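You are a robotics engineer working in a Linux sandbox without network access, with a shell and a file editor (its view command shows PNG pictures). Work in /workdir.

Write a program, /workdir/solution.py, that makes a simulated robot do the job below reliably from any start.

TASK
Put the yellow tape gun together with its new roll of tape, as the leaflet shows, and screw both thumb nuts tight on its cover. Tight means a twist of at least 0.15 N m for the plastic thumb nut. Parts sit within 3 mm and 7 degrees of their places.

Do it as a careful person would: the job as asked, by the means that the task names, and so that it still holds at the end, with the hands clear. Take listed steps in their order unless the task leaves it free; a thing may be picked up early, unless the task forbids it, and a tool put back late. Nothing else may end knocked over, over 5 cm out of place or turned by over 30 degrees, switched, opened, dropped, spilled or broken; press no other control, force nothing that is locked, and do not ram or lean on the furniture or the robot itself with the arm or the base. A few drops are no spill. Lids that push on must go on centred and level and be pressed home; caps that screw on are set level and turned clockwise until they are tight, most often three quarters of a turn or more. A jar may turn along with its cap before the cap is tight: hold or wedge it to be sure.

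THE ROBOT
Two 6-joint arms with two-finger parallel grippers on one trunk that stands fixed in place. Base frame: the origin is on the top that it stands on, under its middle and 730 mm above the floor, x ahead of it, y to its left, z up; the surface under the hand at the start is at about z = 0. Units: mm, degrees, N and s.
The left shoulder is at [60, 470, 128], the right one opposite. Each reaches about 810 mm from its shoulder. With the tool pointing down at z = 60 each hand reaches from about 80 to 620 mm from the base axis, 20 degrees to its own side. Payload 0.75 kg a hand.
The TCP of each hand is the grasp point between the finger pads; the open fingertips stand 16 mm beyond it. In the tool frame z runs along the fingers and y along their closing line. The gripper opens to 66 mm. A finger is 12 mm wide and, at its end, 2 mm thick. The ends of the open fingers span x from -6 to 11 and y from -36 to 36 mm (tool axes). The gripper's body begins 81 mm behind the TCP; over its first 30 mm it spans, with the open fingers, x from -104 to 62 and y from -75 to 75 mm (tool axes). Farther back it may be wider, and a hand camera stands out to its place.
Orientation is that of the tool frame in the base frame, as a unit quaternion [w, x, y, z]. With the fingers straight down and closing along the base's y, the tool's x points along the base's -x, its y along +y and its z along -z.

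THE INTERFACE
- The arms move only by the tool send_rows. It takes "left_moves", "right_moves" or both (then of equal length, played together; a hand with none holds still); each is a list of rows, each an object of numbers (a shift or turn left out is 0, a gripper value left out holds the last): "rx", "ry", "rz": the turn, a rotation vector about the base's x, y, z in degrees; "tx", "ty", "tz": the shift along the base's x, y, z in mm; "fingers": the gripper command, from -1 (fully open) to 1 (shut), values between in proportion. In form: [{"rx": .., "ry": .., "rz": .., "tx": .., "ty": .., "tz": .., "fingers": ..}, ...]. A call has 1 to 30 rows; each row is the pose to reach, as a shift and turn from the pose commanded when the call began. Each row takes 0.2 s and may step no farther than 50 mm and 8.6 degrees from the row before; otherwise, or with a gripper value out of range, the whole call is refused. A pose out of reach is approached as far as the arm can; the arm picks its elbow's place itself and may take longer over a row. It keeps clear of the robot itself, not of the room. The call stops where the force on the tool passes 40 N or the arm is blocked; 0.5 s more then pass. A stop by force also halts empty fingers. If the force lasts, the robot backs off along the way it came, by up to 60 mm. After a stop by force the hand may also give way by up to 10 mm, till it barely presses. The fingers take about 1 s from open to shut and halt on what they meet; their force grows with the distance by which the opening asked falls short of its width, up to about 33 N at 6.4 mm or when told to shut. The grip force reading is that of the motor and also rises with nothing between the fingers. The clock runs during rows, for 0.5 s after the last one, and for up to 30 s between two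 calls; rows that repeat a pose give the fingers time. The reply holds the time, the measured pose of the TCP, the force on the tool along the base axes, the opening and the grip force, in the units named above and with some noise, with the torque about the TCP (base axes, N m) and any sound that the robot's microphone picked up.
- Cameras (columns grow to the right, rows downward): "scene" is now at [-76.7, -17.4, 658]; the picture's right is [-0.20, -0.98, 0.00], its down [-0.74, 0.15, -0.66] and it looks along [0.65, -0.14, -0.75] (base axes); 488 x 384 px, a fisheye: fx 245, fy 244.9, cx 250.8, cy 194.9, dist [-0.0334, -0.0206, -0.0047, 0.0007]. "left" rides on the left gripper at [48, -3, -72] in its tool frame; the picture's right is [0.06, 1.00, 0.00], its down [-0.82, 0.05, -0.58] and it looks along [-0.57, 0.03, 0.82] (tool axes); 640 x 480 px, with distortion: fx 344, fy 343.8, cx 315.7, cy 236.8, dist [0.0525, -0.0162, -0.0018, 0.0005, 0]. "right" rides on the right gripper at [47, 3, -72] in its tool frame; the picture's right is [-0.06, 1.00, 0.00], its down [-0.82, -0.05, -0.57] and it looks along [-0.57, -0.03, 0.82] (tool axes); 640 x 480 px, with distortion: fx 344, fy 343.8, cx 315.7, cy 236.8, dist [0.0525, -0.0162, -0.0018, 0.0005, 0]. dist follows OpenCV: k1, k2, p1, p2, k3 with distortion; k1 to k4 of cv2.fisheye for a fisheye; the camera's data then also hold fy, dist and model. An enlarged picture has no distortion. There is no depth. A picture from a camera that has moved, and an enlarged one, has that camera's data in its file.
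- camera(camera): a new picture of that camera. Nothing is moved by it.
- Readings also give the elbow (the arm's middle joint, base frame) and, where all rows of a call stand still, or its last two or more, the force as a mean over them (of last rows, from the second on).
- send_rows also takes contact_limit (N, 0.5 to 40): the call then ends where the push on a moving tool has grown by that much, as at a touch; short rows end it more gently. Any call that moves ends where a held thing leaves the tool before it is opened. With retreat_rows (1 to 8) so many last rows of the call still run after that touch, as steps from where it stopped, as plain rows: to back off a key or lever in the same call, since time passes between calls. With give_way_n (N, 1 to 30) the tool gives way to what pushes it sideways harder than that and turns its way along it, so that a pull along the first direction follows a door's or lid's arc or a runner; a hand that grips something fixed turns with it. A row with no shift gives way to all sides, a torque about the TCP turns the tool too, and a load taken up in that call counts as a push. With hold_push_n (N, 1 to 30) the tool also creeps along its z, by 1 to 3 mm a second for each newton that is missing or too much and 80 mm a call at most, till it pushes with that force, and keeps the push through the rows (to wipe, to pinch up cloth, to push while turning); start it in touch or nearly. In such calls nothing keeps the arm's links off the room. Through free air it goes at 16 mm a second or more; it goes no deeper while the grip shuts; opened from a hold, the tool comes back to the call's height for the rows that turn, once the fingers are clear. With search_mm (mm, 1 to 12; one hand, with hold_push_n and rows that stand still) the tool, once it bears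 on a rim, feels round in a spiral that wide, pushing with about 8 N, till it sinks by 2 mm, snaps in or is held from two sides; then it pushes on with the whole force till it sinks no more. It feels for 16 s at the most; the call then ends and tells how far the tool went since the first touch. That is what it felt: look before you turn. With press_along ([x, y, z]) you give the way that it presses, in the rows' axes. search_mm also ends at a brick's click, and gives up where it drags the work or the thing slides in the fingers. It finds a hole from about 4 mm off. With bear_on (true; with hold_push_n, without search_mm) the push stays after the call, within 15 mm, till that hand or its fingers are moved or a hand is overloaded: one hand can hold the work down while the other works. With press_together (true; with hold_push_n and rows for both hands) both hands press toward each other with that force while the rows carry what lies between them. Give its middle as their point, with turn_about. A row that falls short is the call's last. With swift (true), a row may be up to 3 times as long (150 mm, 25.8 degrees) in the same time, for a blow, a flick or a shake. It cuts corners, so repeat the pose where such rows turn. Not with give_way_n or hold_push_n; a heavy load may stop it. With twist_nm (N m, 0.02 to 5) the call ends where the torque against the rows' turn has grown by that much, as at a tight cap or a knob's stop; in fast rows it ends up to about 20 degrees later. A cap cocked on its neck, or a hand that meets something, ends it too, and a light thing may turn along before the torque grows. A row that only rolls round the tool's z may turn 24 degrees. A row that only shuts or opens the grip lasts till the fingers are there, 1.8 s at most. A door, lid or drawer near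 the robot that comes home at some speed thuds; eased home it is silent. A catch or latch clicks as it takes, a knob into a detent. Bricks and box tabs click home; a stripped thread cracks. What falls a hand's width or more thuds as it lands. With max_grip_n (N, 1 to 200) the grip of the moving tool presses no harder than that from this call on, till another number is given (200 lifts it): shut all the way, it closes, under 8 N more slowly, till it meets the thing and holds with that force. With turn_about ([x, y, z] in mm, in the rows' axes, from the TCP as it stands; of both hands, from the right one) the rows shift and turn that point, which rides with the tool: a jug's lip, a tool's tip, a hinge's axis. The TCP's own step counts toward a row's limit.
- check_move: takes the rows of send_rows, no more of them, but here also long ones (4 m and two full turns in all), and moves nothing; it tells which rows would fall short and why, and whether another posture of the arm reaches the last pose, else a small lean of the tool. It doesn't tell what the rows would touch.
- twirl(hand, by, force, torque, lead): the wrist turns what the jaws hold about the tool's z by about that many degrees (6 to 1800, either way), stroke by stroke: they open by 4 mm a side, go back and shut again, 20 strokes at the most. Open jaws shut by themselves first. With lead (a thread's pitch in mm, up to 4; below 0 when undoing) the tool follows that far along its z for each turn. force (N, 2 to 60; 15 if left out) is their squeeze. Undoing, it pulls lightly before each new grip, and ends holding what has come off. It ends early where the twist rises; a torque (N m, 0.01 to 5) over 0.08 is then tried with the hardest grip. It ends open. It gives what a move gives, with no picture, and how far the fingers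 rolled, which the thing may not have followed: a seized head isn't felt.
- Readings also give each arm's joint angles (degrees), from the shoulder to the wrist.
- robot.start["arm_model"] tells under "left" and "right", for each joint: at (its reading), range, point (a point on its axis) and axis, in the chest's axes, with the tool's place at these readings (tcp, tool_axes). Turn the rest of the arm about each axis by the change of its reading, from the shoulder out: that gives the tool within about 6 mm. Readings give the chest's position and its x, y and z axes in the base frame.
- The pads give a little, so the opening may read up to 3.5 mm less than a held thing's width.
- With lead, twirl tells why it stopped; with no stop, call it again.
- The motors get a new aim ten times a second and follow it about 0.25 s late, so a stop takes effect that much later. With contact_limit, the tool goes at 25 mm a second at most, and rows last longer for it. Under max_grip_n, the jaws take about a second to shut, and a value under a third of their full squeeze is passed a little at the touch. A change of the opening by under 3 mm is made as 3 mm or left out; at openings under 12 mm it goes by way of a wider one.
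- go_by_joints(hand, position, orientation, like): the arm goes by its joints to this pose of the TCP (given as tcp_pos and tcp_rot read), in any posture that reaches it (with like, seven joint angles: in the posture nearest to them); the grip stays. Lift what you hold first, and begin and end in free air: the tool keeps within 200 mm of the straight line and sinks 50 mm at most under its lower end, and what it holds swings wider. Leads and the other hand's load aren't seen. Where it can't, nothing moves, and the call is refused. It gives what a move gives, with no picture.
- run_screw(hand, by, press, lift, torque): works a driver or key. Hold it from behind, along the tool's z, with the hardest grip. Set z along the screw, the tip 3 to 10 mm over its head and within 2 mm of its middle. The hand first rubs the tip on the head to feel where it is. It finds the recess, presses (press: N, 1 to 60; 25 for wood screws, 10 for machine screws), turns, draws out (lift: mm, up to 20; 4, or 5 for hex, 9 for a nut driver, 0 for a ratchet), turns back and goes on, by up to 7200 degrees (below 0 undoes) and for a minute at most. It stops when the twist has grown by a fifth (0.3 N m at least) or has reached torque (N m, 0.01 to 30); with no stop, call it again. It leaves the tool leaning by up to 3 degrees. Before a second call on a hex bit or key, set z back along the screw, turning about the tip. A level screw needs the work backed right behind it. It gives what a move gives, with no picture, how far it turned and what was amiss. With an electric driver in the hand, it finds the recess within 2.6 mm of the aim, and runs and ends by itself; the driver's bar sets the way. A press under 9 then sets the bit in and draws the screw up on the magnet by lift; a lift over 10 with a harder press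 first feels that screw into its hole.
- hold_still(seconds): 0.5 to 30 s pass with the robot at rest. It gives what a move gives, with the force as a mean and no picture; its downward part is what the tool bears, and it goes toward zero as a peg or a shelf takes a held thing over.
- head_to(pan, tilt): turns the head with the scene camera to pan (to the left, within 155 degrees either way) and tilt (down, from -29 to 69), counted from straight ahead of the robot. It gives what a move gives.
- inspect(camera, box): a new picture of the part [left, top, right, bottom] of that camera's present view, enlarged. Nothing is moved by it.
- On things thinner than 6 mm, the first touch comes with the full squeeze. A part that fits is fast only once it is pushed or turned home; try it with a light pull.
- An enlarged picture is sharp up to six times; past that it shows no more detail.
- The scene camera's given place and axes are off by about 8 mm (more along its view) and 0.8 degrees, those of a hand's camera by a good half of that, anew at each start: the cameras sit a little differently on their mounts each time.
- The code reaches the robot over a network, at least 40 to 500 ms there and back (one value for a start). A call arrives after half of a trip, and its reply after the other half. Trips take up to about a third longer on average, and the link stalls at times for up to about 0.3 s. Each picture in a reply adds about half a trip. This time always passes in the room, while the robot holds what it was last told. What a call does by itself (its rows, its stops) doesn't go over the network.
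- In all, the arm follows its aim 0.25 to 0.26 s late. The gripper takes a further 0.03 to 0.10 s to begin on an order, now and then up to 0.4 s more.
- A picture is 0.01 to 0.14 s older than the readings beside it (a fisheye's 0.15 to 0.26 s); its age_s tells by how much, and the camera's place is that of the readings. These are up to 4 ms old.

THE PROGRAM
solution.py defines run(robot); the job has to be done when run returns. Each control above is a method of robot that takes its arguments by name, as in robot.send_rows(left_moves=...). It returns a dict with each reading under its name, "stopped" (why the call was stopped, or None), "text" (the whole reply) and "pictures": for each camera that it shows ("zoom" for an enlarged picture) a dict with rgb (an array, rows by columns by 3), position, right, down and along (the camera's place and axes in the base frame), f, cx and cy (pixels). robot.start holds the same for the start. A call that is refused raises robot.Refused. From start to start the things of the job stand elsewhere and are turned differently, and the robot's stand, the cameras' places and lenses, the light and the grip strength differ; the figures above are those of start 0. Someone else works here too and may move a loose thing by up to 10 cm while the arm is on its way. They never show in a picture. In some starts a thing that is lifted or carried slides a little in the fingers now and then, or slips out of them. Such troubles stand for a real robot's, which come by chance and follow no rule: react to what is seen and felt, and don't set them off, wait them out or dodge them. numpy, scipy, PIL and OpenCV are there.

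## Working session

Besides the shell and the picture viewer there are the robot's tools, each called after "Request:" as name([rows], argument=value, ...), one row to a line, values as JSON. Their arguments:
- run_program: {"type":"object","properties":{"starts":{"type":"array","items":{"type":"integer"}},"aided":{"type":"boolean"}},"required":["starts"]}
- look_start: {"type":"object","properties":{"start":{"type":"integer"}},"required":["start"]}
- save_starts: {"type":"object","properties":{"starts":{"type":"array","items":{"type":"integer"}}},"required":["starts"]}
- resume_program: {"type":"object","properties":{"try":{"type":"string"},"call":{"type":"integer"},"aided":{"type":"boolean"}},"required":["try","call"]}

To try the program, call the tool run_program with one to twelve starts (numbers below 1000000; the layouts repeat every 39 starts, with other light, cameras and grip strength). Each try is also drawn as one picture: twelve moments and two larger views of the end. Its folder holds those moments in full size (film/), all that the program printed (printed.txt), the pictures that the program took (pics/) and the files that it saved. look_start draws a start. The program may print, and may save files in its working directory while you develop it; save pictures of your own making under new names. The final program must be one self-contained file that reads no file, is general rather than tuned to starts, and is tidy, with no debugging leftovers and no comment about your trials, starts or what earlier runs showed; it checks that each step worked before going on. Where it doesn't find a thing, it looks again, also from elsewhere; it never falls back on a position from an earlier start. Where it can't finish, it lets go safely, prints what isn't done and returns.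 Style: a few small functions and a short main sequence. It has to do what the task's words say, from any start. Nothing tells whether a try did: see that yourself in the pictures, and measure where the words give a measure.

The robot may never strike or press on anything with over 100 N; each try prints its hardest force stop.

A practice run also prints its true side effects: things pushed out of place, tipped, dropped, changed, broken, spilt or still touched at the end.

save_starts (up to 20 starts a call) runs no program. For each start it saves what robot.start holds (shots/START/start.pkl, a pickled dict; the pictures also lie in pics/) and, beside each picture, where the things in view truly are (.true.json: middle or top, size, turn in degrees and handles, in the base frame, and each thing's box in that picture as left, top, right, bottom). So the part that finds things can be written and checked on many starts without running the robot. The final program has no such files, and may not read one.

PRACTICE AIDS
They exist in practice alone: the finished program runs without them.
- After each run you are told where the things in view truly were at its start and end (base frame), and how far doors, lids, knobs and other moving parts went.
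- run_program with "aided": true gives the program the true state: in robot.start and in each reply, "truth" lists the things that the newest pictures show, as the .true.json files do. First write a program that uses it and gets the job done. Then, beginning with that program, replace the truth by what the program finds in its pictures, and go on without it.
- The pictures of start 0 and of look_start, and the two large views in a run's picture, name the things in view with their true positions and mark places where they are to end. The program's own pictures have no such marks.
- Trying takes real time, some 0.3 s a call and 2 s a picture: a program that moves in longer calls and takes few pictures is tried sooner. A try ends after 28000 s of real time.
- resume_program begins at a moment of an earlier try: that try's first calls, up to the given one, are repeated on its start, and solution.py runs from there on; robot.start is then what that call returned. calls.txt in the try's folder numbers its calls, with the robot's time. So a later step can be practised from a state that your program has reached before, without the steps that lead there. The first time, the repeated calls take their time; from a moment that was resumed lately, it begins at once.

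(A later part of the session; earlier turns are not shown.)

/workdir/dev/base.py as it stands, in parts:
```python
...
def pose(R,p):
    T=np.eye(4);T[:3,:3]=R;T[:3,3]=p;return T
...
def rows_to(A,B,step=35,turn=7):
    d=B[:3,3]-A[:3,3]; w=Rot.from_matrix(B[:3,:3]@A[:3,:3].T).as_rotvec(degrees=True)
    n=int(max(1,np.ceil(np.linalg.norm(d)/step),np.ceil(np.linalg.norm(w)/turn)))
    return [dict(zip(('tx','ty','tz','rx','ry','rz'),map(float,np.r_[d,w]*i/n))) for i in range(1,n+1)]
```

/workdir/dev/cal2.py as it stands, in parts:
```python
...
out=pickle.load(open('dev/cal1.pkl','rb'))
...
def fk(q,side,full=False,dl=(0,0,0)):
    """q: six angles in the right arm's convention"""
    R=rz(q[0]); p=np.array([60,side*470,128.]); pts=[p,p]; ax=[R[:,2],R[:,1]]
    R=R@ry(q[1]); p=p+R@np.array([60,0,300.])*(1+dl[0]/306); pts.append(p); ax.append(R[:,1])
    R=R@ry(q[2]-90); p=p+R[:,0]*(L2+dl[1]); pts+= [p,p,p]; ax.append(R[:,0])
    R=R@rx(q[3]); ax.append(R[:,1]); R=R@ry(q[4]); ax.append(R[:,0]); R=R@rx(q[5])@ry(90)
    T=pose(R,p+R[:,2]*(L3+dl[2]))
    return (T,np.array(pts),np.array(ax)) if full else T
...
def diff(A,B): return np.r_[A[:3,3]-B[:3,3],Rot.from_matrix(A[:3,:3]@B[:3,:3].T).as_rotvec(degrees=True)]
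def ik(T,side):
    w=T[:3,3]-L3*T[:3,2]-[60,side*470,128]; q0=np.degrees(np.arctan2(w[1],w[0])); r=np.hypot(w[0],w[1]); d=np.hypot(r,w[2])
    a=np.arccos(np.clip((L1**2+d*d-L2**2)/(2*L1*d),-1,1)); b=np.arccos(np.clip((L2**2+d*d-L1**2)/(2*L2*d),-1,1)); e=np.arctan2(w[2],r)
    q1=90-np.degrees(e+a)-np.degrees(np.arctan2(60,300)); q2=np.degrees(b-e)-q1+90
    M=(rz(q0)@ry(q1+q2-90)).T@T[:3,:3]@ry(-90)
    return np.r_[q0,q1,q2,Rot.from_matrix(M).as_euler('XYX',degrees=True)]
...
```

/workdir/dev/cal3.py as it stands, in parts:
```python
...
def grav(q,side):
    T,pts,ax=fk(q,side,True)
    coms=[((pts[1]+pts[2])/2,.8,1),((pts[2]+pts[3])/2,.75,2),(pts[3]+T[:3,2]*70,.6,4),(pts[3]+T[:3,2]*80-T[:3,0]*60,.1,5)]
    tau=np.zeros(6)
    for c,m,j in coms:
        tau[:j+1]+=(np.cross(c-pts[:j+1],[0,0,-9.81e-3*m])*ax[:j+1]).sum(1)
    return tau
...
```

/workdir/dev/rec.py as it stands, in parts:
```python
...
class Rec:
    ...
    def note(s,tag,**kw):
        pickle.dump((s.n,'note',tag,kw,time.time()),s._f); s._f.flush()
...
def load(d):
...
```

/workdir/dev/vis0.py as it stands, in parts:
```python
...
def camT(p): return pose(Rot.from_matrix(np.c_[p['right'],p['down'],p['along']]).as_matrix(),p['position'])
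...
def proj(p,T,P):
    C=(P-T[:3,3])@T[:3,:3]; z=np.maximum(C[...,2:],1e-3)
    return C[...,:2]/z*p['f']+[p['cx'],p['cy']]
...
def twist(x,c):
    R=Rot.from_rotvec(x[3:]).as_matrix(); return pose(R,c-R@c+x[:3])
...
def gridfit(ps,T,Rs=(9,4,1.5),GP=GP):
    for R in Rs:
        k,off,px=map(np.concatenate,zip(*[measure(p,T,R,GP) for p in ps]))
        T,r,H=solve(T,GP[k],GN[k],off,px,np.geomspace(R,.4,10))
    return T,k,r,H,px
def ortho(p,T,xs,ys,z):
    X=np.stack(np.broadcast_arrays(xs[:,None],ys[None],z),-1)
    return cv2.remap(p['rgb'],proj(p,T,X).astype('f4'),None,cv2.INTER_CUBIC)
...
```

```bash
cd /workdir && time OMP_NUM_THREADS=1 python3 dev/cal3.py
```

```text
== 0 right
off+mount [0.84 0.51 0.43 0.08 0.07 0.06]
+flex [0.84 0.45 0.5  0.07 0.07 0.06]
+lash [0.66 0.42 0.4  0.07 0.07 0.06]
   off [-1.37 -0.49 -0.33  3.07  0.74 -0.75] flex [0.   0.01 0.11 0.38 0.22 0.04] mount [-2.57  5.9   3.74  0.26 -0.28 -0.06] 
   lash [ 0.03  0.02  0.01  0.01 -0.   -0.01]
+gain [0.45 0.64 0.46 0.08 0.06 0.07]
+base [0.16 0.12 0.14 0.03 0.03 0.02]
   off [-0.87 -0.15 -0.21  2.75  0.71 -0.21] flex [ 0.    0.02 -0.03 -0.01 -0.14 -0.01] mount [-2.38  6.07  1.53  0.33 -0.25 -0.05] 
   lash [-0.    0.    0.   -0.    0.   -0.01] base [ 1.22 -1.85 -0.79  0.33  0.23 -0.02] gain [ 0.   -0.07  0.06  0.08 -0.03  0.01] len [-0.2  -0.22  0.66]
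== 0 left
off+mount [1.08 3.54 2.1  0.07 0.08 0.06]
+flex [0.55 3.94 0.43 0.25 0.16 0.06]
+lash [0.53 4.23 0.37 0.24 0.11 0.06]
   off [-0.26 -2.42  2.38 -2.86 -3.24 -4.64] flex [ 0.    0.16 -0.2   0.04  1.12  0.08] mount [-1.24 -4.34  7.45  0.15  0.03 -0.01] 
   lash [ 0.02  0.   -0.01  0.04 -0.13 -0.  ]
+gain [0.59 2.79 0.49 0.14 0.1  0.08]
+base [0.17 0.16 0.15 0.04 0.04 0.03]
   off [ 0.72 -0.32 -0.85 -2.61 -2.5  -3.72] flex [ 0.    0.02  0.15 -0.13 -1.95  0.  ] mount [-0.75 -4.96  5.87  0.18  0.25  0.  ] 
   lash [ 0.01  0.01 -0.   -0.   -0.01 -0.02] base [-10.81   3.07  -1.57  -0.01   0.19   0.02] gain [ 0.07 -0.16 -0.2  -0.03 -1.17 -0.05] len [-0.86 -0.06 -0.38]
== 3 right
off+mount [0.61 0.79 0.98 0.15 0.06 0.1 ]
+flex [0.49 0.77 0.76 0.12 0.08 0.09]
+lash [0.49 0.67 0.75 0.12 0.08 0.07]
   off [-0.78  0.88 -2.05  1.43  1.77  1.23] flex [ 0.   -0.08  0.26  0.07  0.11 -0.04] mount [-2.92  0.7   2.11  0.16 -0.4   0.01] 
   lash [-0.    0.02  0.01  0.01 -0.02 -0.06]
+gain [0.39 0.68 0.86 0.13 0.07 0.07]
+base [0.15 0.17 0.19 0.03 0.03 0.03]
   off [-0.24 -0.34 -0.59  0.82  1.68  1.87] flex [ 0.    0.02 -0.09 -0.02  0.12 -0.02] mount [-2.19  0.76  1.02  0.25 -0.46  0.02] 
   lash [ 0. -0. -0.  0. -0. -0.] base [ 1.51  0.43 -0.84  0.11  0.81 -0.01] gain [0.01 0.05 0.13 0.08 0.17 0.02] len [-0.34 -0.25  0.44]
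== 3 left
off+mount [0.59 1.61 0.92 0.11 0.08 0.03]
+flex [0.45 1.6  0.53 0.13 0.1  0.03]
+lash [0.47 1.63 0.43 0.11 0.09 0.05]
   off [ 0.97  1.   -0.96 -0.86  1.95  0.33] flex [ 0.   -0.08  0.08  0.91 -1.13 -0.03] mount [ 0.38  2.44 -2.96 -0.13 -0.14 -0.03] 
   lash [-0.02  0.01  0.03 -0.04  0.1  -0.02]
+gain [0.39 1.7  0.47 0.08 0.1  0.03]
+base [0.24 0.22 0.21 0.04 0.04 0.03]
   off [ 0.31 -0.5   0.06 -0.7   1.84 -0.34] flex [-0.   -0.01  0.02 -0.18 -0.16 -0.01] mount [ 1.09  2.44 -1.46 -0.24 -0.22 -0.04] 
   lash [ 0.   -0.02 -0.   -0.01 -0.01  0.  ] base [ 5.41 -0.38 -0.53  0.08  0.47  0.01] gain [ 0.12  0.07 -0.1  -0.12 -0.16 -0.02] len [-0.31 -0.55 -0.66]
real	0m43.172s
user	0m43.090s
sys	0m0.044s
```

```bash
cd /workdir && cat > dev/cal4.py <<'E'
from cal3 import *
views={}
OX=np.zeros(13);OY=np.zeros(31)
for s in out:
  B=out[s]['B']; views[s]=[]
  for h,side in (('right',-1),('left',1)):
    D=[d for d in out[s]['data'] if d['h']==h]
    st=out[s]['start']; M=inv(tcp(st,h))@camT(st['pictures'][h])
    Q=np.array([ik(B@d['T0']@inv(M),side) for d in D]); Tt=[B@d['T'] for d in D]
    def pred(x,q): return twist(np.r_[x[12:15],np.radians(x[15:18])],np.array([60,side*470,0]))@fk(q+x[:6]+x[18:24]*(q-Q.mean(0))/100,side)@twist(np.r_[x[6:9],np.radians(x[9:12])],M[:3,3])@M
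    def res(x,raw=False):
        E=np.array([diff(T,pred(x,q)) for q,T in zip(Q,Tt)]); E[:,:2]=(E[:,:2]+12.5)%25-12.5
        return E if raw else np.r_[(E/sg0).ravel(),x/pr]
    x=np.zeros(24); pr=np.array([3]*6+[3]*3+[.4]*3+[5]*3+[.5]*3+[.2]*6)
    for sg0 in ([50]*3+[.2]*3,[3]*3+[.2]*3,[.3]*3+[.06]*3): x=least_squares(res,x,loss='cauchy',f_scale=2,x_scale=pr,max_nfev=8).x
    E=res(x,True); print(s,h,1.48*np.median(abs(E),0),(abs(E[:,:3]).max(1)>1.2).sum(),x)
    for d,q in zip(D,Q):
        views[s].append(dict(d['p'],T=inv(B)@pred(x,q),h=h,opening=d['read'][h+'_opening'],M=M,Mfit=twist(np.r_[x[6:9],np.radians(x[9:12])],M[:3,3])@M))
ix=np.round(GP[:,0]/25).astype(int)+6; iy=np.round(GP[:,1]/25).astype(int)+15
for it in range(3):
    G2=GP+GN*np.c_[OX[ix],OY[iy],0*ix]; K=[];R=[]
    for s in views:
        for v in views[s]:
            p=dict(v,rgb=cv2.imread(v['file'])[...,::-1])
            v['T'],k,r,H,px=gridfit([p],v['T'],(2,1),G2); v['n']=len(k); K.append(k[px>1.5]);R.append(r[px>1.5])
    K=np.concatenate(K);R=np.concatenate(R); print('res',1.48*np.median(abs(R)))
    OX+=np.nan_to_num([np.median(R[(GN[K,0]==1)&(ix[K]==i)]) for i in range(13)]); OY+=np.nan_to_num([np.median(R[(GN[K,1]==1)&(iy[K]==i)]) for i in range(31)])
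print(OX,OY)
pickle.dump((views,OX,OY),open('dev/views.pkl','wb'))
E
time OMP_NUM_THREADS=1 python3 dev/cal4.py 2>&1 | grep -v Warn
```

```text
0 right [0.16 0.13 0.15 0.03 0.03 0.02] 0 [-0.87 -0.02 -0.29  2.75  0.7  -0.22 -2.39  6.07  2.33  0.34 -0.26 -0.05  0.98 -2.03 -0.72  0.33  0.24 -0.02 -0.03  0.07  0.01 -0.   -0.01  0.  ]
0 left [0.18 0.17 0.26 0.04 0.03 0.04] 1 [  0.75   0.05  -0.37  -2.63  -2.78  -3.68  -0.83  -4.94   5.94   0.17   0.23  -0.   -11.72   4.08  -0.01  -0.02   0.18   0.02  -0.05  -0.25  -0.17   0.    -0.06  -0.03]
3 right [0.18 0.16 0.16 0.03 0.03 0.02] 0 [-0.24 -0.29 -0.85  0.81  1.7   1.87 -2.18  0.78  1.52  0.25 -0.47  0.02  1.28  0.22 -1.2   0.11  0.82 -0.01 -0.03  0.08  0.04  0.01  0.07  0.02]
3 left [0.22 0.25 0.2  0.03 0.03 0.03] 0 [ 0.31 -0.54  0.12 -0.73  1.81 -0.34  1.02  2.45 -2.06 -0.23 -0.23 -0.04  4.99  0.42 -0.32  0.1   0.45  0.01 -0.   -0.1  -0.12  0.03 -0.09 -0.02]
9 right [0.19 0.15 0.16 0.03 0.04 0.02] 0 [ 0.49 -0.24 -0.09 -1.58 -0.88 -4.63  0.03  4.69 -1.15  0.17 -0.04 -0.1  -3.29  0.99 -0.34 -0.07  0.41  0.01 -0.06 -0.    0.03  0.01  0.07  0.02]
9 left [0.19 0.13 0.18 0.03 0.03 0.02] 2 [-0.21  0.06 -0.11  0.64  0.49  0.89 -2.68  3.71  3.4   0.05  0.51 -0.02  0.96  0.31  0.59 -0.05  0.2  -0.01 -0.13 -0.18 -0.08  0.04  0.05 -0.02]
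5 right [0.22 0.21 0.15 0.02 0.02 0.02] 0 [ 0.2  -0.08 -0.18 -0.59  0.83 -2.57 -4.54  3.25  4.52  0.07  0.39 -0.1   2.38  0.48 -1.4   0.04  0.26  0.01 -0.01  0.    0.01  0.01  0.03  0.02]
5 left [0.16 0.13 0.13 0.04 0.04 0.02] 0 [ 0.55 -0.15  0.12 -1.72 -1.74 -0.01  3.27 -2.63 -1.35  0.15  0.26  0.03 -6.28  2.04  0.05 -0.08  0.13  0.02 -0.07 -0.16 -0.11  0.04  0.02 -0.02]
res 0.15575471813595015
res 0.03109638362542796
res 0.02810706521341672
[ 0.12 -0.07  0.11 -0.11  0.07 -0.17  0.01  0.15 -0.08 -0.32  0.2  -0.02  0.14] [ 0.12  0.09 -0.27  0.12 -0.07  0.11  0.05  0.08 -0.28  0.12 -0.01  0.1  -0.03  0.09 -0.22  0.12  0.05  0.09 -0.17  0.07 -0.21  0.04 -0.    0.37 -0.41 -0.09  0.11  0.21
 -0.12  0.19 -0.6 ]
real	1m12.818s
user	1m8.243s
sys	0m6.588s
```

```bash
cd /workdir && cat > dev/geo1.py <<'E'
from cal2 import *
views,OX,OY=pickle.load(open('dev/views.pkl','rb'))
for s in views:
    V=[dict(v,rgb=cv2.imread(v['file'])[...,::-1].copy()) for v in views[s] if v['n']>60]
    # triangulate bright pin tops
    rays=[]
    for v in V:
        m=(v['rgb'][...,2]>.78*v['rgb'][...,0])&(v['rgb'].min(2)>150)
        n,lab,st,c=cv2.connectedComponentsWithStats(m.astype('u1'))
        for i in range(1,n):
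            if 12<st[i,4]<600 and st[i,4]>.62*st[i,2]*st[i,3]:
                d=v['T'][:3,:3]@np.r_[(c[i]-[v['cx'],v['cy']])/v['f'],1]; rays.append((v['T'][:3,3],d/np.linalg.norm(d),np.sqrt(st[i,4]/np.pi*abs((d@v['T'][:3,2])/np.linalg.norm(d))**3/abs(d[2]/np.linalg.norm(d)))/v['f']))
    O=np.array([r[0] for r in rays]);D=np.array([r[1] for r in rays]);A=np.array([r[2] for r in rays])
    print(s,len(O))
    G=np.stack(np.meshgrid(np.arange(-15,95,1.),np.arange(-40,130,1.),np.arange(18,52,1.)),-1).reshape(-1,3).astype('f4')
    cnt=np.zeros(len(G))
    for o,d in zip(O,D):
        e=G-o.astype('f4'); cnt+=((e*e).sum(1)-(e@d.astype('f4'))**2)<.7
    res=[]
    for k in range(8):
        X=G[cnt.argmax()].astype(float); c=cnt.max(); cnt[np.hypot(*(G[:,:2]-X[:2]).T)<12]=0
        for th in (1,.5,.25):
            e=np.linalg.norm(np.cross(X-O,D),axis=1); m=e<th
            Pm=np.eye(3)-D[m,:,None]*D[m,None]; X=np.linalg.lstsq(Pm.sum(0),(Pm@O[m,:,None]).sum(0)[:,0])[0]
        res.append(np.r_[X,m.sum(),np.median(e[m]),np.median(A[m]*np.linalg.norm(X-O[m],axis=1))])
    print(np.array(sorted(res,key=lambda r:r[1])))
    if s==9:
        ims=[]
        xs=np.arange(112,-32,-.25); ys=np.arange(138,-80,-.25)
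        for z in (14.,35.,37.,39.):
            S=[]
            for v in V:
                X=np.stack(np.broadcast_arrays(xs[:,None],ys[None],z),-1); uv=proj(v,v['T'],X)
                if np.hypot(*(v['T'][:2,3]-[40,30]))>170: continue
                o=ortho(v,v['T'],xs,ys,z).astype('f2'); o[(o.max(2)<60)]=np.nan; S.append(o)
            S=np.array(S); ims.append(np.nan_to_num(np.nanmean(S,0,dtype='f4')).astype('u1'))
        cv2.imwrite('dev/v.png',np.vstack([np.hstack(ims[:2]),np.hstack(ims[2:])])[...,::-1])
E
time python3 dev/geo1.py 2>&1 | grep -v -i -E "warn|ret = |return _"
```

```text
  S=np.array(S); ims.append(np.nan_to_num(np.nanmean(S,0,dtype='f4')).astype('u1'))
0 219
[[ 35.18 -14.68  48.9   20.     0.11   2.12]
 [ 82.18  -7.66  24.86  19.     0.12   1.63]
 [ 82.11  14.34  24.94  22.     0.07   1.63]
 [ 17.01  24.47  30.82  16.     0.13   1.88]
 [ 40.44  47.96  30.88  23.     0.1    2.03]
 [ -0.79  63.32  30.98  13.     0.07   1.5 ]
 [ 29.22  89.3   48.93  20.     0.09   2.15]
 [  1.19 121.31  30.99  20.     0.06   1.63]]
3 235
[[ 35.17 -14.66  48.94  15.     0.07   2.09]
 [ 82.17  -7.7   24.85  20.     0.1    1.65]
 [ 82.14  14.3   24.9   19.     0.1    1.63]
 [ 16.97  24.52  30.85  21.     0.12   1.81]
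 [ 40.44  47.98  30.84  28.     0.12   2.01]
 [ -0.8   63.35  30.99  17.     0.11   1.48]
 [ 29.15  89.35  48.91  24.     0.09   2.13]
 [  1.17 121.34  30.99  16.     0.09   1.64]]
9 215
[[ 35.23 -14.66  48.77  13.     0.07   2.07]
 [ 82.11  -7.61  24.99  15.     0.06   1.59]
 [ 82.19  14.38  24.92  15.     0.08   1.6 ]
 [ 16.92  24.47  30.88  18.     0.09   1.84]
 [ 40.37  47.99  30.84  22.     0.08   1.91]
 [ -0.8   63.32  30.95  15.     0.04   1.37]
 [ 29.22  89.39  48.8   15.     0.1    2.08]
 [  1.19 121.38  30.94  17.     0.07   1.49]]
5 203
[[ 35.18 -14.7   48.9   16.     0.11   2.1 ]
 [ 82.13  -7.67  24.93  18.     0.09   1.64]
 [ 82.13  14.3   24.89  19.     0.09   1.65]
 [ 17.05  24.46  30.87  17.     0.11   1.95]
 [ 40.38  47.99  30.98  17.     0.09   2.07]
 [ -0.78  63.36  31.09  17.     0.11   1.33]
 [ 29.2   89.33  48.96  17.     0.1    2.2 ]
 [  1.23 121.32  30.97  11.     0.06   1.52]]
real	0m29.732s
user	0m40.430s
sys	0m1.488s
```

View /workdir/dev/v.png

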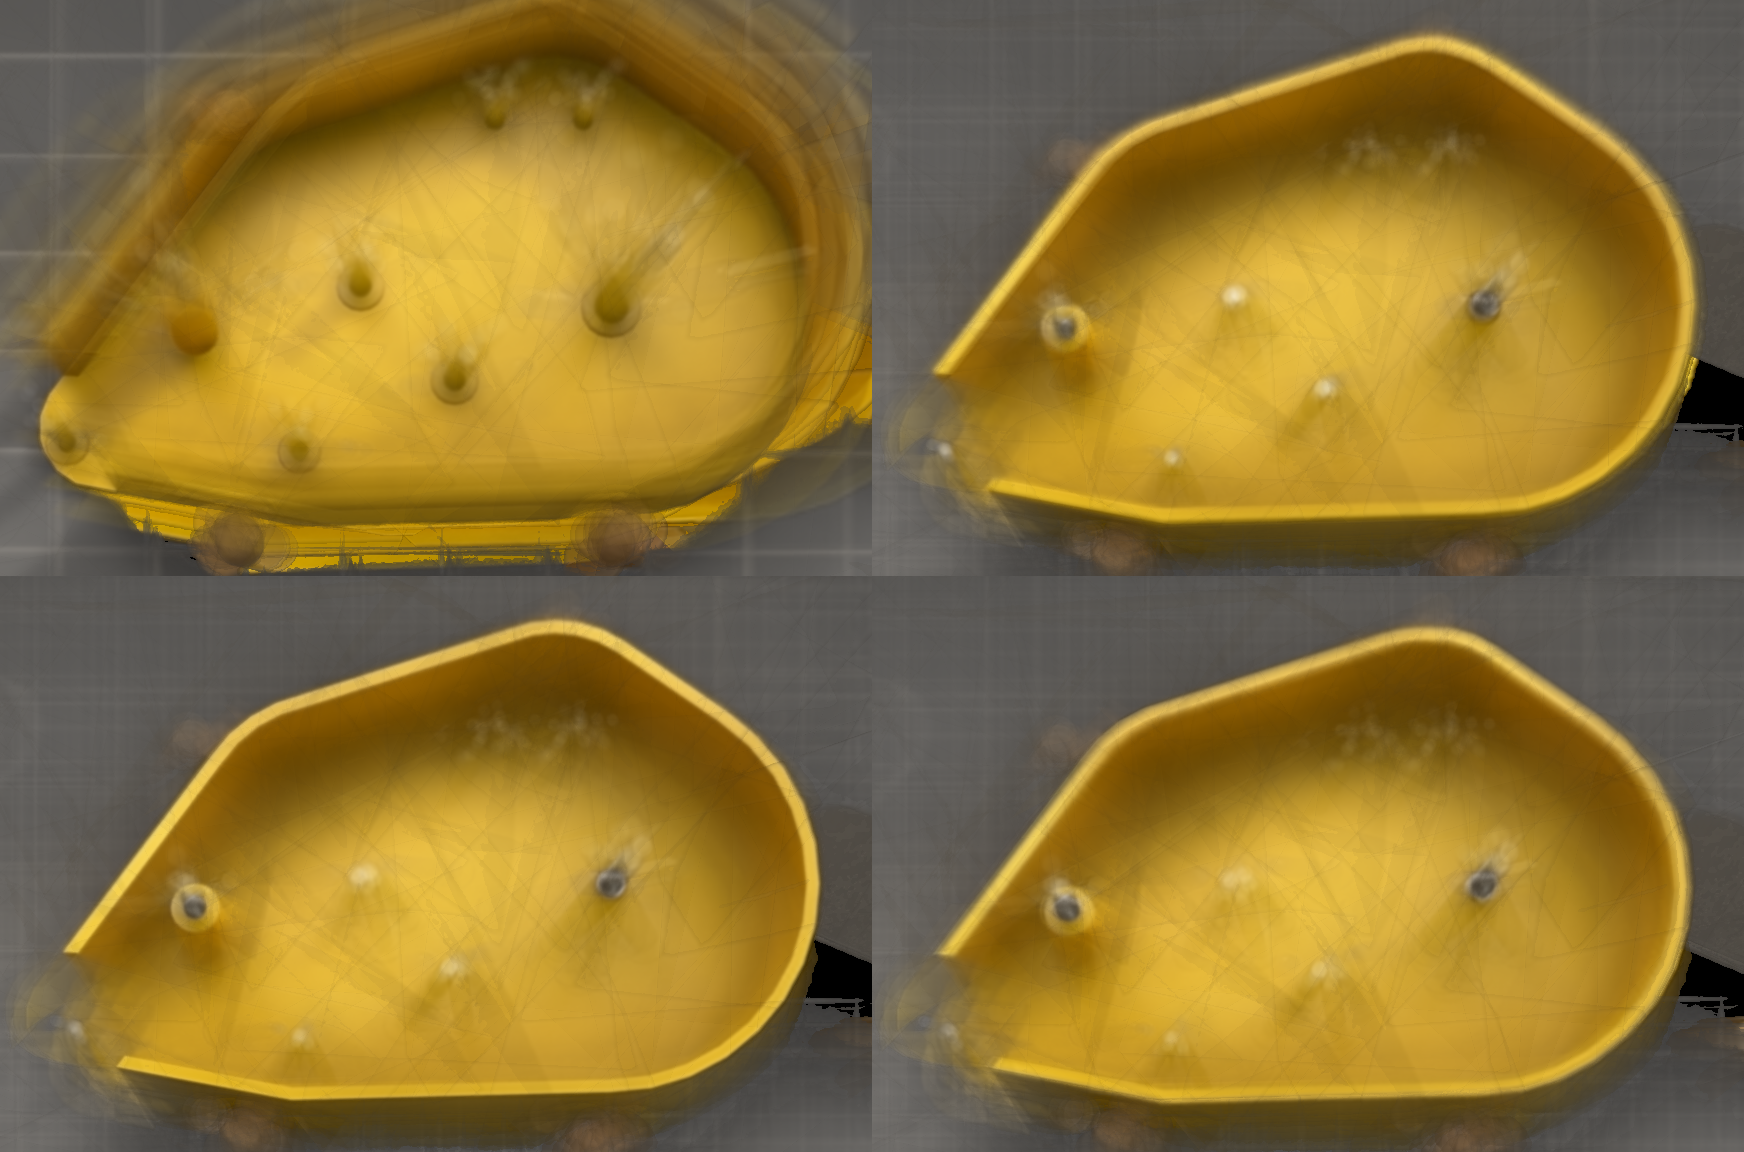

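```bash
cd /workdir && cat > dev/fr1.py <<'E'
from cal3 import *
for s in out:
  for h,side in (('right',-1),('left',1)):
    D=[d for d in out[s]['data'] if d['h']==h]
    Q=np.array([ik(tcp(d['before'],h),side) for d in D]); C=np.array([ik(d['cmd'],side) for d in D]); G=np.array([grav(q,side) for q in Q])
    Q2=np.array([ik(tcp(d['read'],h),side) for d in D])
    print(s,h,'p15',np.percentile(C-Q,15,0),'p85',np.percentile(C-Q,85,0),'creep',np.median(abs(Q2-Q),0))
E
python3 dev/fr1.py
cat > solution.py <<'E'
import sys; sys.path.insert(0,'/workdir/dev')
import os; here=os.getcwd(); os.chdir('/workdir')
from cal2 import *; from rec import Rec
os.chdir(here)
def run(robot):
    robot=Rec(robot); r=robot.start
    sides={'left':1,'right':-1}
    cmd={h:pose(DOWN,r[h+'_tcp_pos']) for h in sides}
    rng=np.random.default_rng(1)
    robot.send_rows(left_moves=rows_to(cmd['left'],pose(DOWN,[300,400,200])))
    robot.send_rows(right_moves=rows_to(cmd['right'],pose(DOWN,[300,-400,200])))
    for place in ({'right':[370,-40,90],'left':[220,280,70]},{'right':[330,-330,70],'left':[360,90,90]}):
        for h in place:
            cmd[h]=pose(DOWN,place[h]); r=robot.go_by_joints(hand=h,position=place[h],orientation=[0,0,1,0]); print(r['text'][:300])
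        q={h:ik(cmd[h],sides[h]) for h in sides}; q0=dict(q)
        for i in range(50):
            kw={}; n=[1,1,3][i%3]
            for h in sides:
                q[h]=q0[h]+rng.uniform(-1,1,6)*[.8,1.4,1.4,1.5,1.2,1.5]
                B=fk(q[h],sides[h]); kw[h+'_moves']=rows_to(cmd[h],B,50,8.5)[-1:]*n; cmd[h]=B
            r=robot.send_rows(**kw); robot.note('step',q=dict(q),n=n,r={k:v for k,v in r.items() if k!='text'})
            if i%4==3:
                r=robot.hold_still(seconds=2); robot.note('step',q=dict(q),n=0,r={k:v for k,v in r.items() if k!='text'})
    print('.'*1500)
E
```

```text
0 right p15 [-0.26 -2.02 -1.08 -0.1  -0.65 -0.41] p85 [0.14 0.27 0.22 0.26 0.27 0.12] creep [0.02 0.05 0.08 0.   0.06 0.02]
0 left p15 [-0.39 -1.54 -0.36 -0.11 -2.1  -0.71] p85 [ 0.15  0.87  1.24  0.63 -0.74  0.08] creep [0.02 0.05 0.09 0.   0.04 0.02]
3 right p15 [-0.13 -1.72 -1.01 -0.21 -0.6  -0.02] p85 [0.17 0.41 0.21 0.23 0.28 0.35] creep [0.01 0.04 0.07 0.   0.05 0.01]
3 left p15 [-0.35 -1.28 -0.76 -0.21 -1.82 -0.65] p85 [ 0.18  1.11  0.73  0.52 -0.6   0.18] creep [0.01 0.04 0.07 0.   0.05 0.02]
9 right p15 [-0.27 -1.83 -1.14 -0.05 -0.73 -0.43] p85 [0.03 0.33 0.34 0.31 0.16 0.1 ] creep [0.01 0.05 0.08 0.   0.06 0.02]
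9 left p15 [-0.2  -2.21 -0.34 -0.42 -1.15 -0.25] p85 [ 0.31  0.01  0.85  0.05 -0.29  0.33] creep [0.02 0.06 0.08 0.   0.07 0.02]
5 right p15 [-0.24 -1.53 -1.36 -0.15 -0.62 -0.28] p85 [ 0.14  0.54 -0.09  0.24  0.28  0.17] creep [0.02 0.05 0.08 0.   0.06 0.02]
5 left p15 [-0.17 -2.23 -0.45 -0.33 -1.02 -0.4 ] p85 [ 0.2   0.07  0.77  0.14 -0.21  0.13] creep [0.02 0.05 0.08 0.   0.06 0.02]
```

Request:
run_program(starts=[0,3,9])

```text
start 0: the program ran to its end; ended at 180 s after 130 calls; force stops 0; side effects: none; picture: runs/008_start0/film.png
truly, at the start (base frame, mm): large reel gear middle [232.0, -475.0, 20.0], turned -119.0 degrees; idler gear middle [160.0, -243.0, 11.0], turned -3.0 degrees; small winding gear middle [340.0, -467.0, 22.0], turned 64.0 degrees; adhesive tape roll middle [314.0, -373.0, 17.0], turned -20.0 degrees; take-up spool middle [465.0, -400.0, 18.0], turned 125.0 degrees; nose roller middle [285.0, -75.0, 21.0], turned 110.0 degrees; reel guard middle [166.0, -55.0, 9.0], turned -102.0 degrees; tape gun cover middle [440.0, 252.0, 19.0], turned 147.0 degrees; plastic thumb nut middle [281.0, 89.0, 16.0], turned 127.0 degrees; plastic thumb nut middle [232.0, 96.0, 16.0], turned -38.0 degrees; grey project board middle [345.0, -80.0, 13.0], turned -90.0 degrees; tape gun body middle [386.0, -92.0, 30.0], turned -90.0 degrees; tape gun leaflet middle [610.0, -80.0, 133.0], turned -90.0 degrees; white tray middle [230.0, -680.0, 14.0], turned -90.0 degrees
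truly, at the end (base frame, mm): large reel gear middle [232.0, -475.0, 20.0], turned -119.0 degrees; idler gear middle [160.0, -243.0, 11.0], turned -3.0 degrees; small winding gear middle [340.0, -467.0, 22.0], turned 64.0 degrees; adhesive tape roll middle [314.0, -373.0, 17.0], turned -20.0 degrees; take-up spool middle [465.0, -400.0, 18.0], turned 125.0 degrees; nose roller middle [285.0, -75.0, 21.0], turned 110.0 degrees; reel guard middle [166.0, -55.0, 9.0], turned -102.0 degrees; tape gun cover middle [440.0, 252.0, 19.0], turned 147.0 degrees; plastic thumb nut middle [281.0, 89.0, 16.0], turned 127.0 degrees; plastic thumb nut middle [232.0, 96.0, 16.0], turned -38.0 degrees; grey project board middle [345.0, -80.0, 13.0], turned -90.0 degrees; tape gun body middle [386.0, -92.0, 30.0], turned -90.0 degrees; tape gun leaflet middle [610.0, -80.0, 133.0], turned -90.0 degrees; white tray middle [230.0, -680.0, 14.0], turned -90.0 degrees
: [16.0, -19.3, 0.0, 113.9, 0.2, 86.3, 15.9]
left_elbow: [19.0, 482.0, 430.9]
right_tcp_pos: [3
clock: 7.9
left_tcp_pos: [221.3, 280.5, 72.3]
left_tcp_rot: [0.0, -0.003, 1.0, -0.002]
left_force: [0.9, -0.2, 6.2]
left_torque: [0.21, 0.17, -0.03]
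left_opening: 66.1
left_grip_force: 0.0
left_joint angles: [49.4, -12.0, 0.0, 134.7, 0.2, 57.2, 49.6]
left_elbow: [57.0, 473.0, 434.0]
right_tcp_pos: [
clock: 93.9
left_tcp_pos: [215.5, 288.2, 62.9]
left_tcp_rot: [-0.011, -0.015, 1.0, 0.01]
left_force: [4.4, -5.5, -0.1]
left_torque: [0.06, -0.05, 0.01]
left_opening: 66.1
left_grip_force: 0.0
left_joint angles: [49.3, -11.4, 0.0, 136.3, 0.3, 56.9, 50.7]
left_elbow: [59.1, 471.2, 433.9]
right_tcp_pos
clock: 96.0
left_tcp_pos: [358.2, 94.7, 83.9]
left_tcp_rot: [-0.003, -0.001, 1.0, 0.005]
left_force: [-9.1, 12.3, -1.6]
left_torque: [-0.19, -0.06, 0.03]
left_opening: 66.1
left_grip_force: 0.1
left_joint angles: [51.6, 28.0, 0.0, 77.8, 0.0, 75.0, 51.6]
left_elbow: [180.0, 319.2, 364.8]
right_tcp_po
............................................................................................................................................................................................................................................................................................................................................................................................................................................................................................................................................................................................................................................................................................................................................................................................................................................................................................................................................................................................................................................................................................................................................................................................................................................................................................................................................................................................................................................................................................................................................................

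start 3: the program ran to its end; ended at 165 s after 130 calls; force stops 0; side effects: none; picture: runs/008_start3/film.png
truly, at the start (base frame, mm): large reel gear middle [271.0, -408.0, 22.0], turned 86.0 degrees; idler gear middle [237.0, -33.0, 22.0], turned -32.0 degrees; small winding gear middle [345.0, -265.0, 22.0], turned -90.0 degrees; adhesive tape roll middle [369.0, -401.0, 17.0], turned -118.0 degrees; take-up spool middle [453.0, -356.0, 18.0], turned 119.0 degrees; guide roller middle [262.0, -343.0, 21.0], turned -2.0 degrees; nose roller middle [242.0, -178.0, 21.0], turned 108.0 degrees; reel guard middle [159.0, -134.0, 9.0], turned -95.0 degrees; tape gun cover middle [340.0, 286.0, 19.0], turned 154.0 degrees; plastic thumb nut middle [191.0, 261.0, 16.0], turned 130.0 degrees; plastic thumb nut middle [266.0, 90.0, 16.0], turned -104.0 degrees; grey project board middle [345.0, -30.0, 13.0], turned -90.0 degrees; tape gun body middle [386.0, -42.0, 30.0], turned -90.0 degrees; tape gun leaflet middle [610.0, -30.0, 133.0], turned -90.0 degrees; white tray middle [230.0, -630.0, 14.0], turned -90.0 degrees
truly, at the end (base frame, mm): large reel gear middle [271.0, -408.0, 22.0], turned 86.0 degrees; idler gear middle [237.0, -33.0, 22.0], turned -32.0 degrees; small winding gear middle [345.0, -265.0, 22.0], turned -90.0 degrees; adhesive tape roll middle [369.0, -401.0, 17.0], turned -118.0 degrees; take-up spool middle [453.0, -356.0, 18.0], turned 119.0 degrees; nose roller middle [242.0, -178.0, 21.0], turned 108.0 degrees; reel guard middle [159.0, -134.0, 9.0], turned -95.0 degrees; tape gun cover middle [395.0, 256.0, 19.0], turned 154.0 degrees; plastic thumb nut middle [191.0, 261.0, 16.0], turned 130.0 degrees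; plastic thumb nut middle [266.0, 90.0, 16.0], turned -104.0 degrees; grey project board middle [345.0, -30.0, 13.0], turned -90.0 degrees; tape gun body middle [386.0, -42.0, 30.0], turned -90.0 degrees; tape gun leaflet middle [610.0, -30.0, 133.0], turned -90.0 degrees; white tray middle [230.0, -630.0, 14.0], turned -90.0 degrees; paint pot middle [60.0, -640.0, 24.0], turned -90.0 degrees
: [16.2, -20.3, 0.0, 114.5, 0.2, 86.6, 16.1]
left_elbow: [14.2, 483.0, 430.1]
right_tcp_pos: [3
clock: 7.7
left_tcp_pos: [221.1, 280.4, 71.4]
left_tcp_rot: [0.002, -0.001, 1.0, -0.002]
left_force: [2.3, -0.3, 4.4]
left_torque: [0.17, 0.11, -0.08]
left_opening: 66.0
left_grip_force: 0.0
left_joint angles: [49.7, -12.0, 0.0, 134.8, 0.0, 56.9, 49.7]
left_elbow: [57.0, 472.9, 434.0]
right_tcp_pos:
clock: 86.6
left_tcp_pos: [215.1, 287.2, 63.2]
left_tcp_rot: [-0.01, -0.014, 1.0, 0.009]
left_force: [3.9, -4.7, 1.0]
left_torque: [0.09, 0.16, 0.03]
left_opening: 66.0
left_grip_force: 0.0
left_joint angles: [49.5, -11.5, 0.0, 136.3, 0.3, 56.8, 50.9]
left_elbow: [58.9, 471.1, 434.0]
right_tcp_pos: 
clock: 88.6
left_tcp_pos: [358.3, 95.0, 83.1]
left_tcp_rot: [-0.004, -0.004, 1.0, 0.006]
left_force: [-7.8, 11.1, -1.8]
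left_torque: [-0.18, -0.16, -0.02]
left_opening: 66.0
left_grip_force: 0.1
left_joint angles: [51.5, 28.1, 0.0, 77.8, 0.0, 75.1, 51.9]
left_elbow: [180.8, 318.0, 364.9]
right_tcp_p
............................................................................................................................................................................................................................................................................................................................................................................................................................................................................................................................................................................................................................................................................................................................................................................................................................................................................................................................................................................................................................................................................................................................................................................................................................................................................................................................................................................................................................................................................................................................................................

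start 9: the program ran to its end; ended at 188 s after 130 calls; force stops 0; side effects: none; picture: runs/008_start9/film.png
truly, at the start (base frame, mm): large reel gear middle [265.0, -155.0, 22.0], turned -90.0 degrees; idler gear middle [198.0, -70.0, 22.0], turned 16.0 degrees; small winding gear middle [377.0, -436.0, 22.0], turned -16.0 degrees; adhesive tape roll middle [455.0, -515.0, 17.0], turned -40.0 degrees; take-up spool middle [448.0, -397.0, 18.0], turned 76.0 degrees; nose roller middle [152.0, -225.0, 10.0], turned 27.0 degrees; reel guard middle [160.0, 135.0, 9.0], turned 134.0 degrees; tape gun cover middle [407.0, 156.0, 19.0], turned 83.0 degrees; plastic thumb nut middle [250.0, -28.0, 16.0], turned -102.0 degrees; plastic thumb nut middle [270.0, 235.0, 16.0], turned -132.0 degrees; wooden stamp middle [290.0, 620.0, 11.0], turned -82.0 degrees; box leaflet middle [518.0, 780.0, 133.0], turned -90.0 degrees; tape gun body middle [386.0, -142.0, 30.0], turned -90.0 degrees; grey project board middle [345.0, -130.0, 13.0], turned -90.0 degrees
truly, at the end (base frame, mm): large reel gear middle [265.0, -155.0, 22.0], turned -90.0 degrees; idler gear middle [198.0, -70.0, 22.0], turned 16.0 degrees; small winding gear middle [377.0, -436.0, 22.0], turned -16.0 degrees; adhesive tape roll middle [455.0, -515.0, 17.0], turned -40.0 degrees; take-up spool middle [448.0, -397.0, 18.0], turned 76.0 degrees; nose roller middle [152.0, -225.0, 10.0], turned 27.0 degrees; reel guard middle [160.0, 135.0, 9.0], turned 134.0 degrees; tape gun cover middle [407.0, 156.0, 19.0], turned 83.0 degrees; plastic thumb nut middle [250.0, -28.0, 16.0], turned -102.0 degrees; plastic thumb nut middle [270.0, 235.0, 16.0], turned -132.0 degrees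; tape gun body middle [386.0, -142.0, 30.0], turned -90.0 degrees; grey project board middle [345.0, -130.0, 13.0], turned -90.0 degrees; tape gun leaflet middle [610.0, -130.0, 133.0], turned -90.0 degrees; white tray middle [230.0, -730.0, 14.0], turned -90.0 degrees
gles: [16.4, -19.0, 0.0, 115.4, -0.2, 84.7, 16.3]
left_elbow: [20.1, 482.1, 431.0]
right_tcp_po
clock: 6.7
left_tcp_pos: [221.7, 280.4, 71.5]
left_tcp_rot: [0.0, -0.001, 1.0, 0.001]
left_force: [1.2, -0.2, 5.2]
left_torque: [0.23, 0.1, -0.05]
left_opening: 66.0
left_grip_force: 0.0
left_joint angles: [49.6, -11.8, 0.0, 134.6, -0.1, 57.3, 49.7]
left_elbow: [58.0, 471.9, 434.1]
right_tcp_pos: [3
clock: 97.1
left_tcp_pos: [216.5, 286.4, 63.0]
left_tcp_rot: [-0.011, -0.015, 1.0, 0.009]
left_force: [4.4, -4.3, -0.1]
left_torque: [-0.01, 0.05, 0.04]
left_opening: 66.0
left_grip_force: 0.0
left_joint angles: [49.2, -11.1, 0.0, 135.9, 0.4, 56.9, 50.7]
left_elbow: [60.0, 470.0, 434.1]
right_tcp_po
clock: 99.2
left_tcp_pos: [358.1, 95.0, 83.8]
left_tcp_rot: [-0.004, -0.002, 1.0, 0.005]
left_force: [-10.0, 11.8, -1.8]
left_torque: [-0.22, -0.1, 0.0]
left_opening: 66.0
left_grip_force: 0.1
left_joint angles: [51.5, 28.0, 0.0, 77.8, 0.1, 75.1, 51.7]
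left_elbow: [180.0, 319.0, 365.2]
right_tcp_pos
............................................................................................................................................................................................................................................................................................................................................................................................................................................................................................................................................................................................................................................................................................................................................................................................................................................................................................................................................................................................................................................................................................................................................................................................................................................................................................................................................................................................................................................................................................................................................................
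```

```bash
cd /workdir && cat > dev/plot.py <<'E'
import numpy as np, cv2
COL=[(200,0,0),(0,0,220),(0,150,0),(0,150,200),(150,0,150),(0,0,0),(150,150,0),(120,120,120)]
def plot(series,title='',w=400,h=300,xl=None,yl=None,line=False):
    im=np.full((h,w,3),255,'u1'); X=np.concatenate([s[0] for s in series]); Y=np.concatenate([s[1] for s in series])
    xl=xl or (X.min(),X.max()+1e-9); yl=yl or (Y.min(),Y.max()+1e-9)
    f=lambda x,y:(int(30+(x-xl[0])/(xl[1]-xl[0])*(w-40)),int(h-20-(y-yl[0])/(yl[1]-yl[0])*(h-35)))
    for ax,l in ((0,xl),(1,yl)):
        st=10**np.floor(np.log10((l[1]-l[0])/4)); st*=[1,2,5,10][np.searchsorted([1.5,3.2,7],(l[1]-l[0])/4/st)]
        for t in np.arange(np.ceil(l[0]/st),l[1]/st+1e-9)*st:
            a,b=(f(t,yl[0]),f(t,yl[1])) if ax==0 else (f(xl[0],t),f(xl[1],t))
            cv2.line(im,a,b,(160,)*3 if abs(t)<1e-9 else (225,)*3); cv2.putText(im,f'{t:g}',(a[0]-8,h-5) if ax==0 else (0,a[1]+4),0,.35,(0,0,0))
    for k,(x,y) in enumerate(series):
        P=[f(a,b) for a,b in zip(x,y)]
        for p in P: cv2.circle(im,p,2,COL[k%8],-1)
        if line and P: cv2.polylines(im,[np.array(P)],False,COL[k%8])
    cv2.putText(im,title,(35,11),0,.4,(0,0,0)); return im
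def sheet(ims,cols,out='/workdir/dev/v.png'):
    ims=list(ims)
    while len(ims)%cols: ims.append(np.zeros_like(ims[0]))
    cv2.imwrite(out,np.vstack([np.hstack(ims[i:i+cols]) for i in range(0,len(ims),cols)]))
E
cat > dev/fr2.py <<'E'
from cal3 import *; from rec import load; from plot import *
ims=[]
for s,h,side in ((0,'right',-1),(0,'left',1),(9,'right',-1),(3,'left',1)):
    S=[e[3] for e in load(f'runs/008_start{s}') if e[1]=='note']
    Q=np.array([ik(tcp(d['r'],h),side) for d in S]); C=np.array([d['q'][h] for d in S]); N=np.array([d['n'] for d in S])[1:]
    e0=C[1:]-Q[:-1]; e1=C[1:]-Q[1:]; half=np.arange(len(N))>=len(S)//2; ok=abs(e0).max(1)<6
    for j in range(6):
        ims.append(plot([(e0[m&ok,j],e1[m&ok,j]) for m in (~half&(N==1),half&(N==1),~half&(N==3),half&(N==3),N==0)],f'{s} {h} J{j}',320,300))
sheet(ims,6)
E
python3 dev/fr2.py
```

```text
(no output)
```

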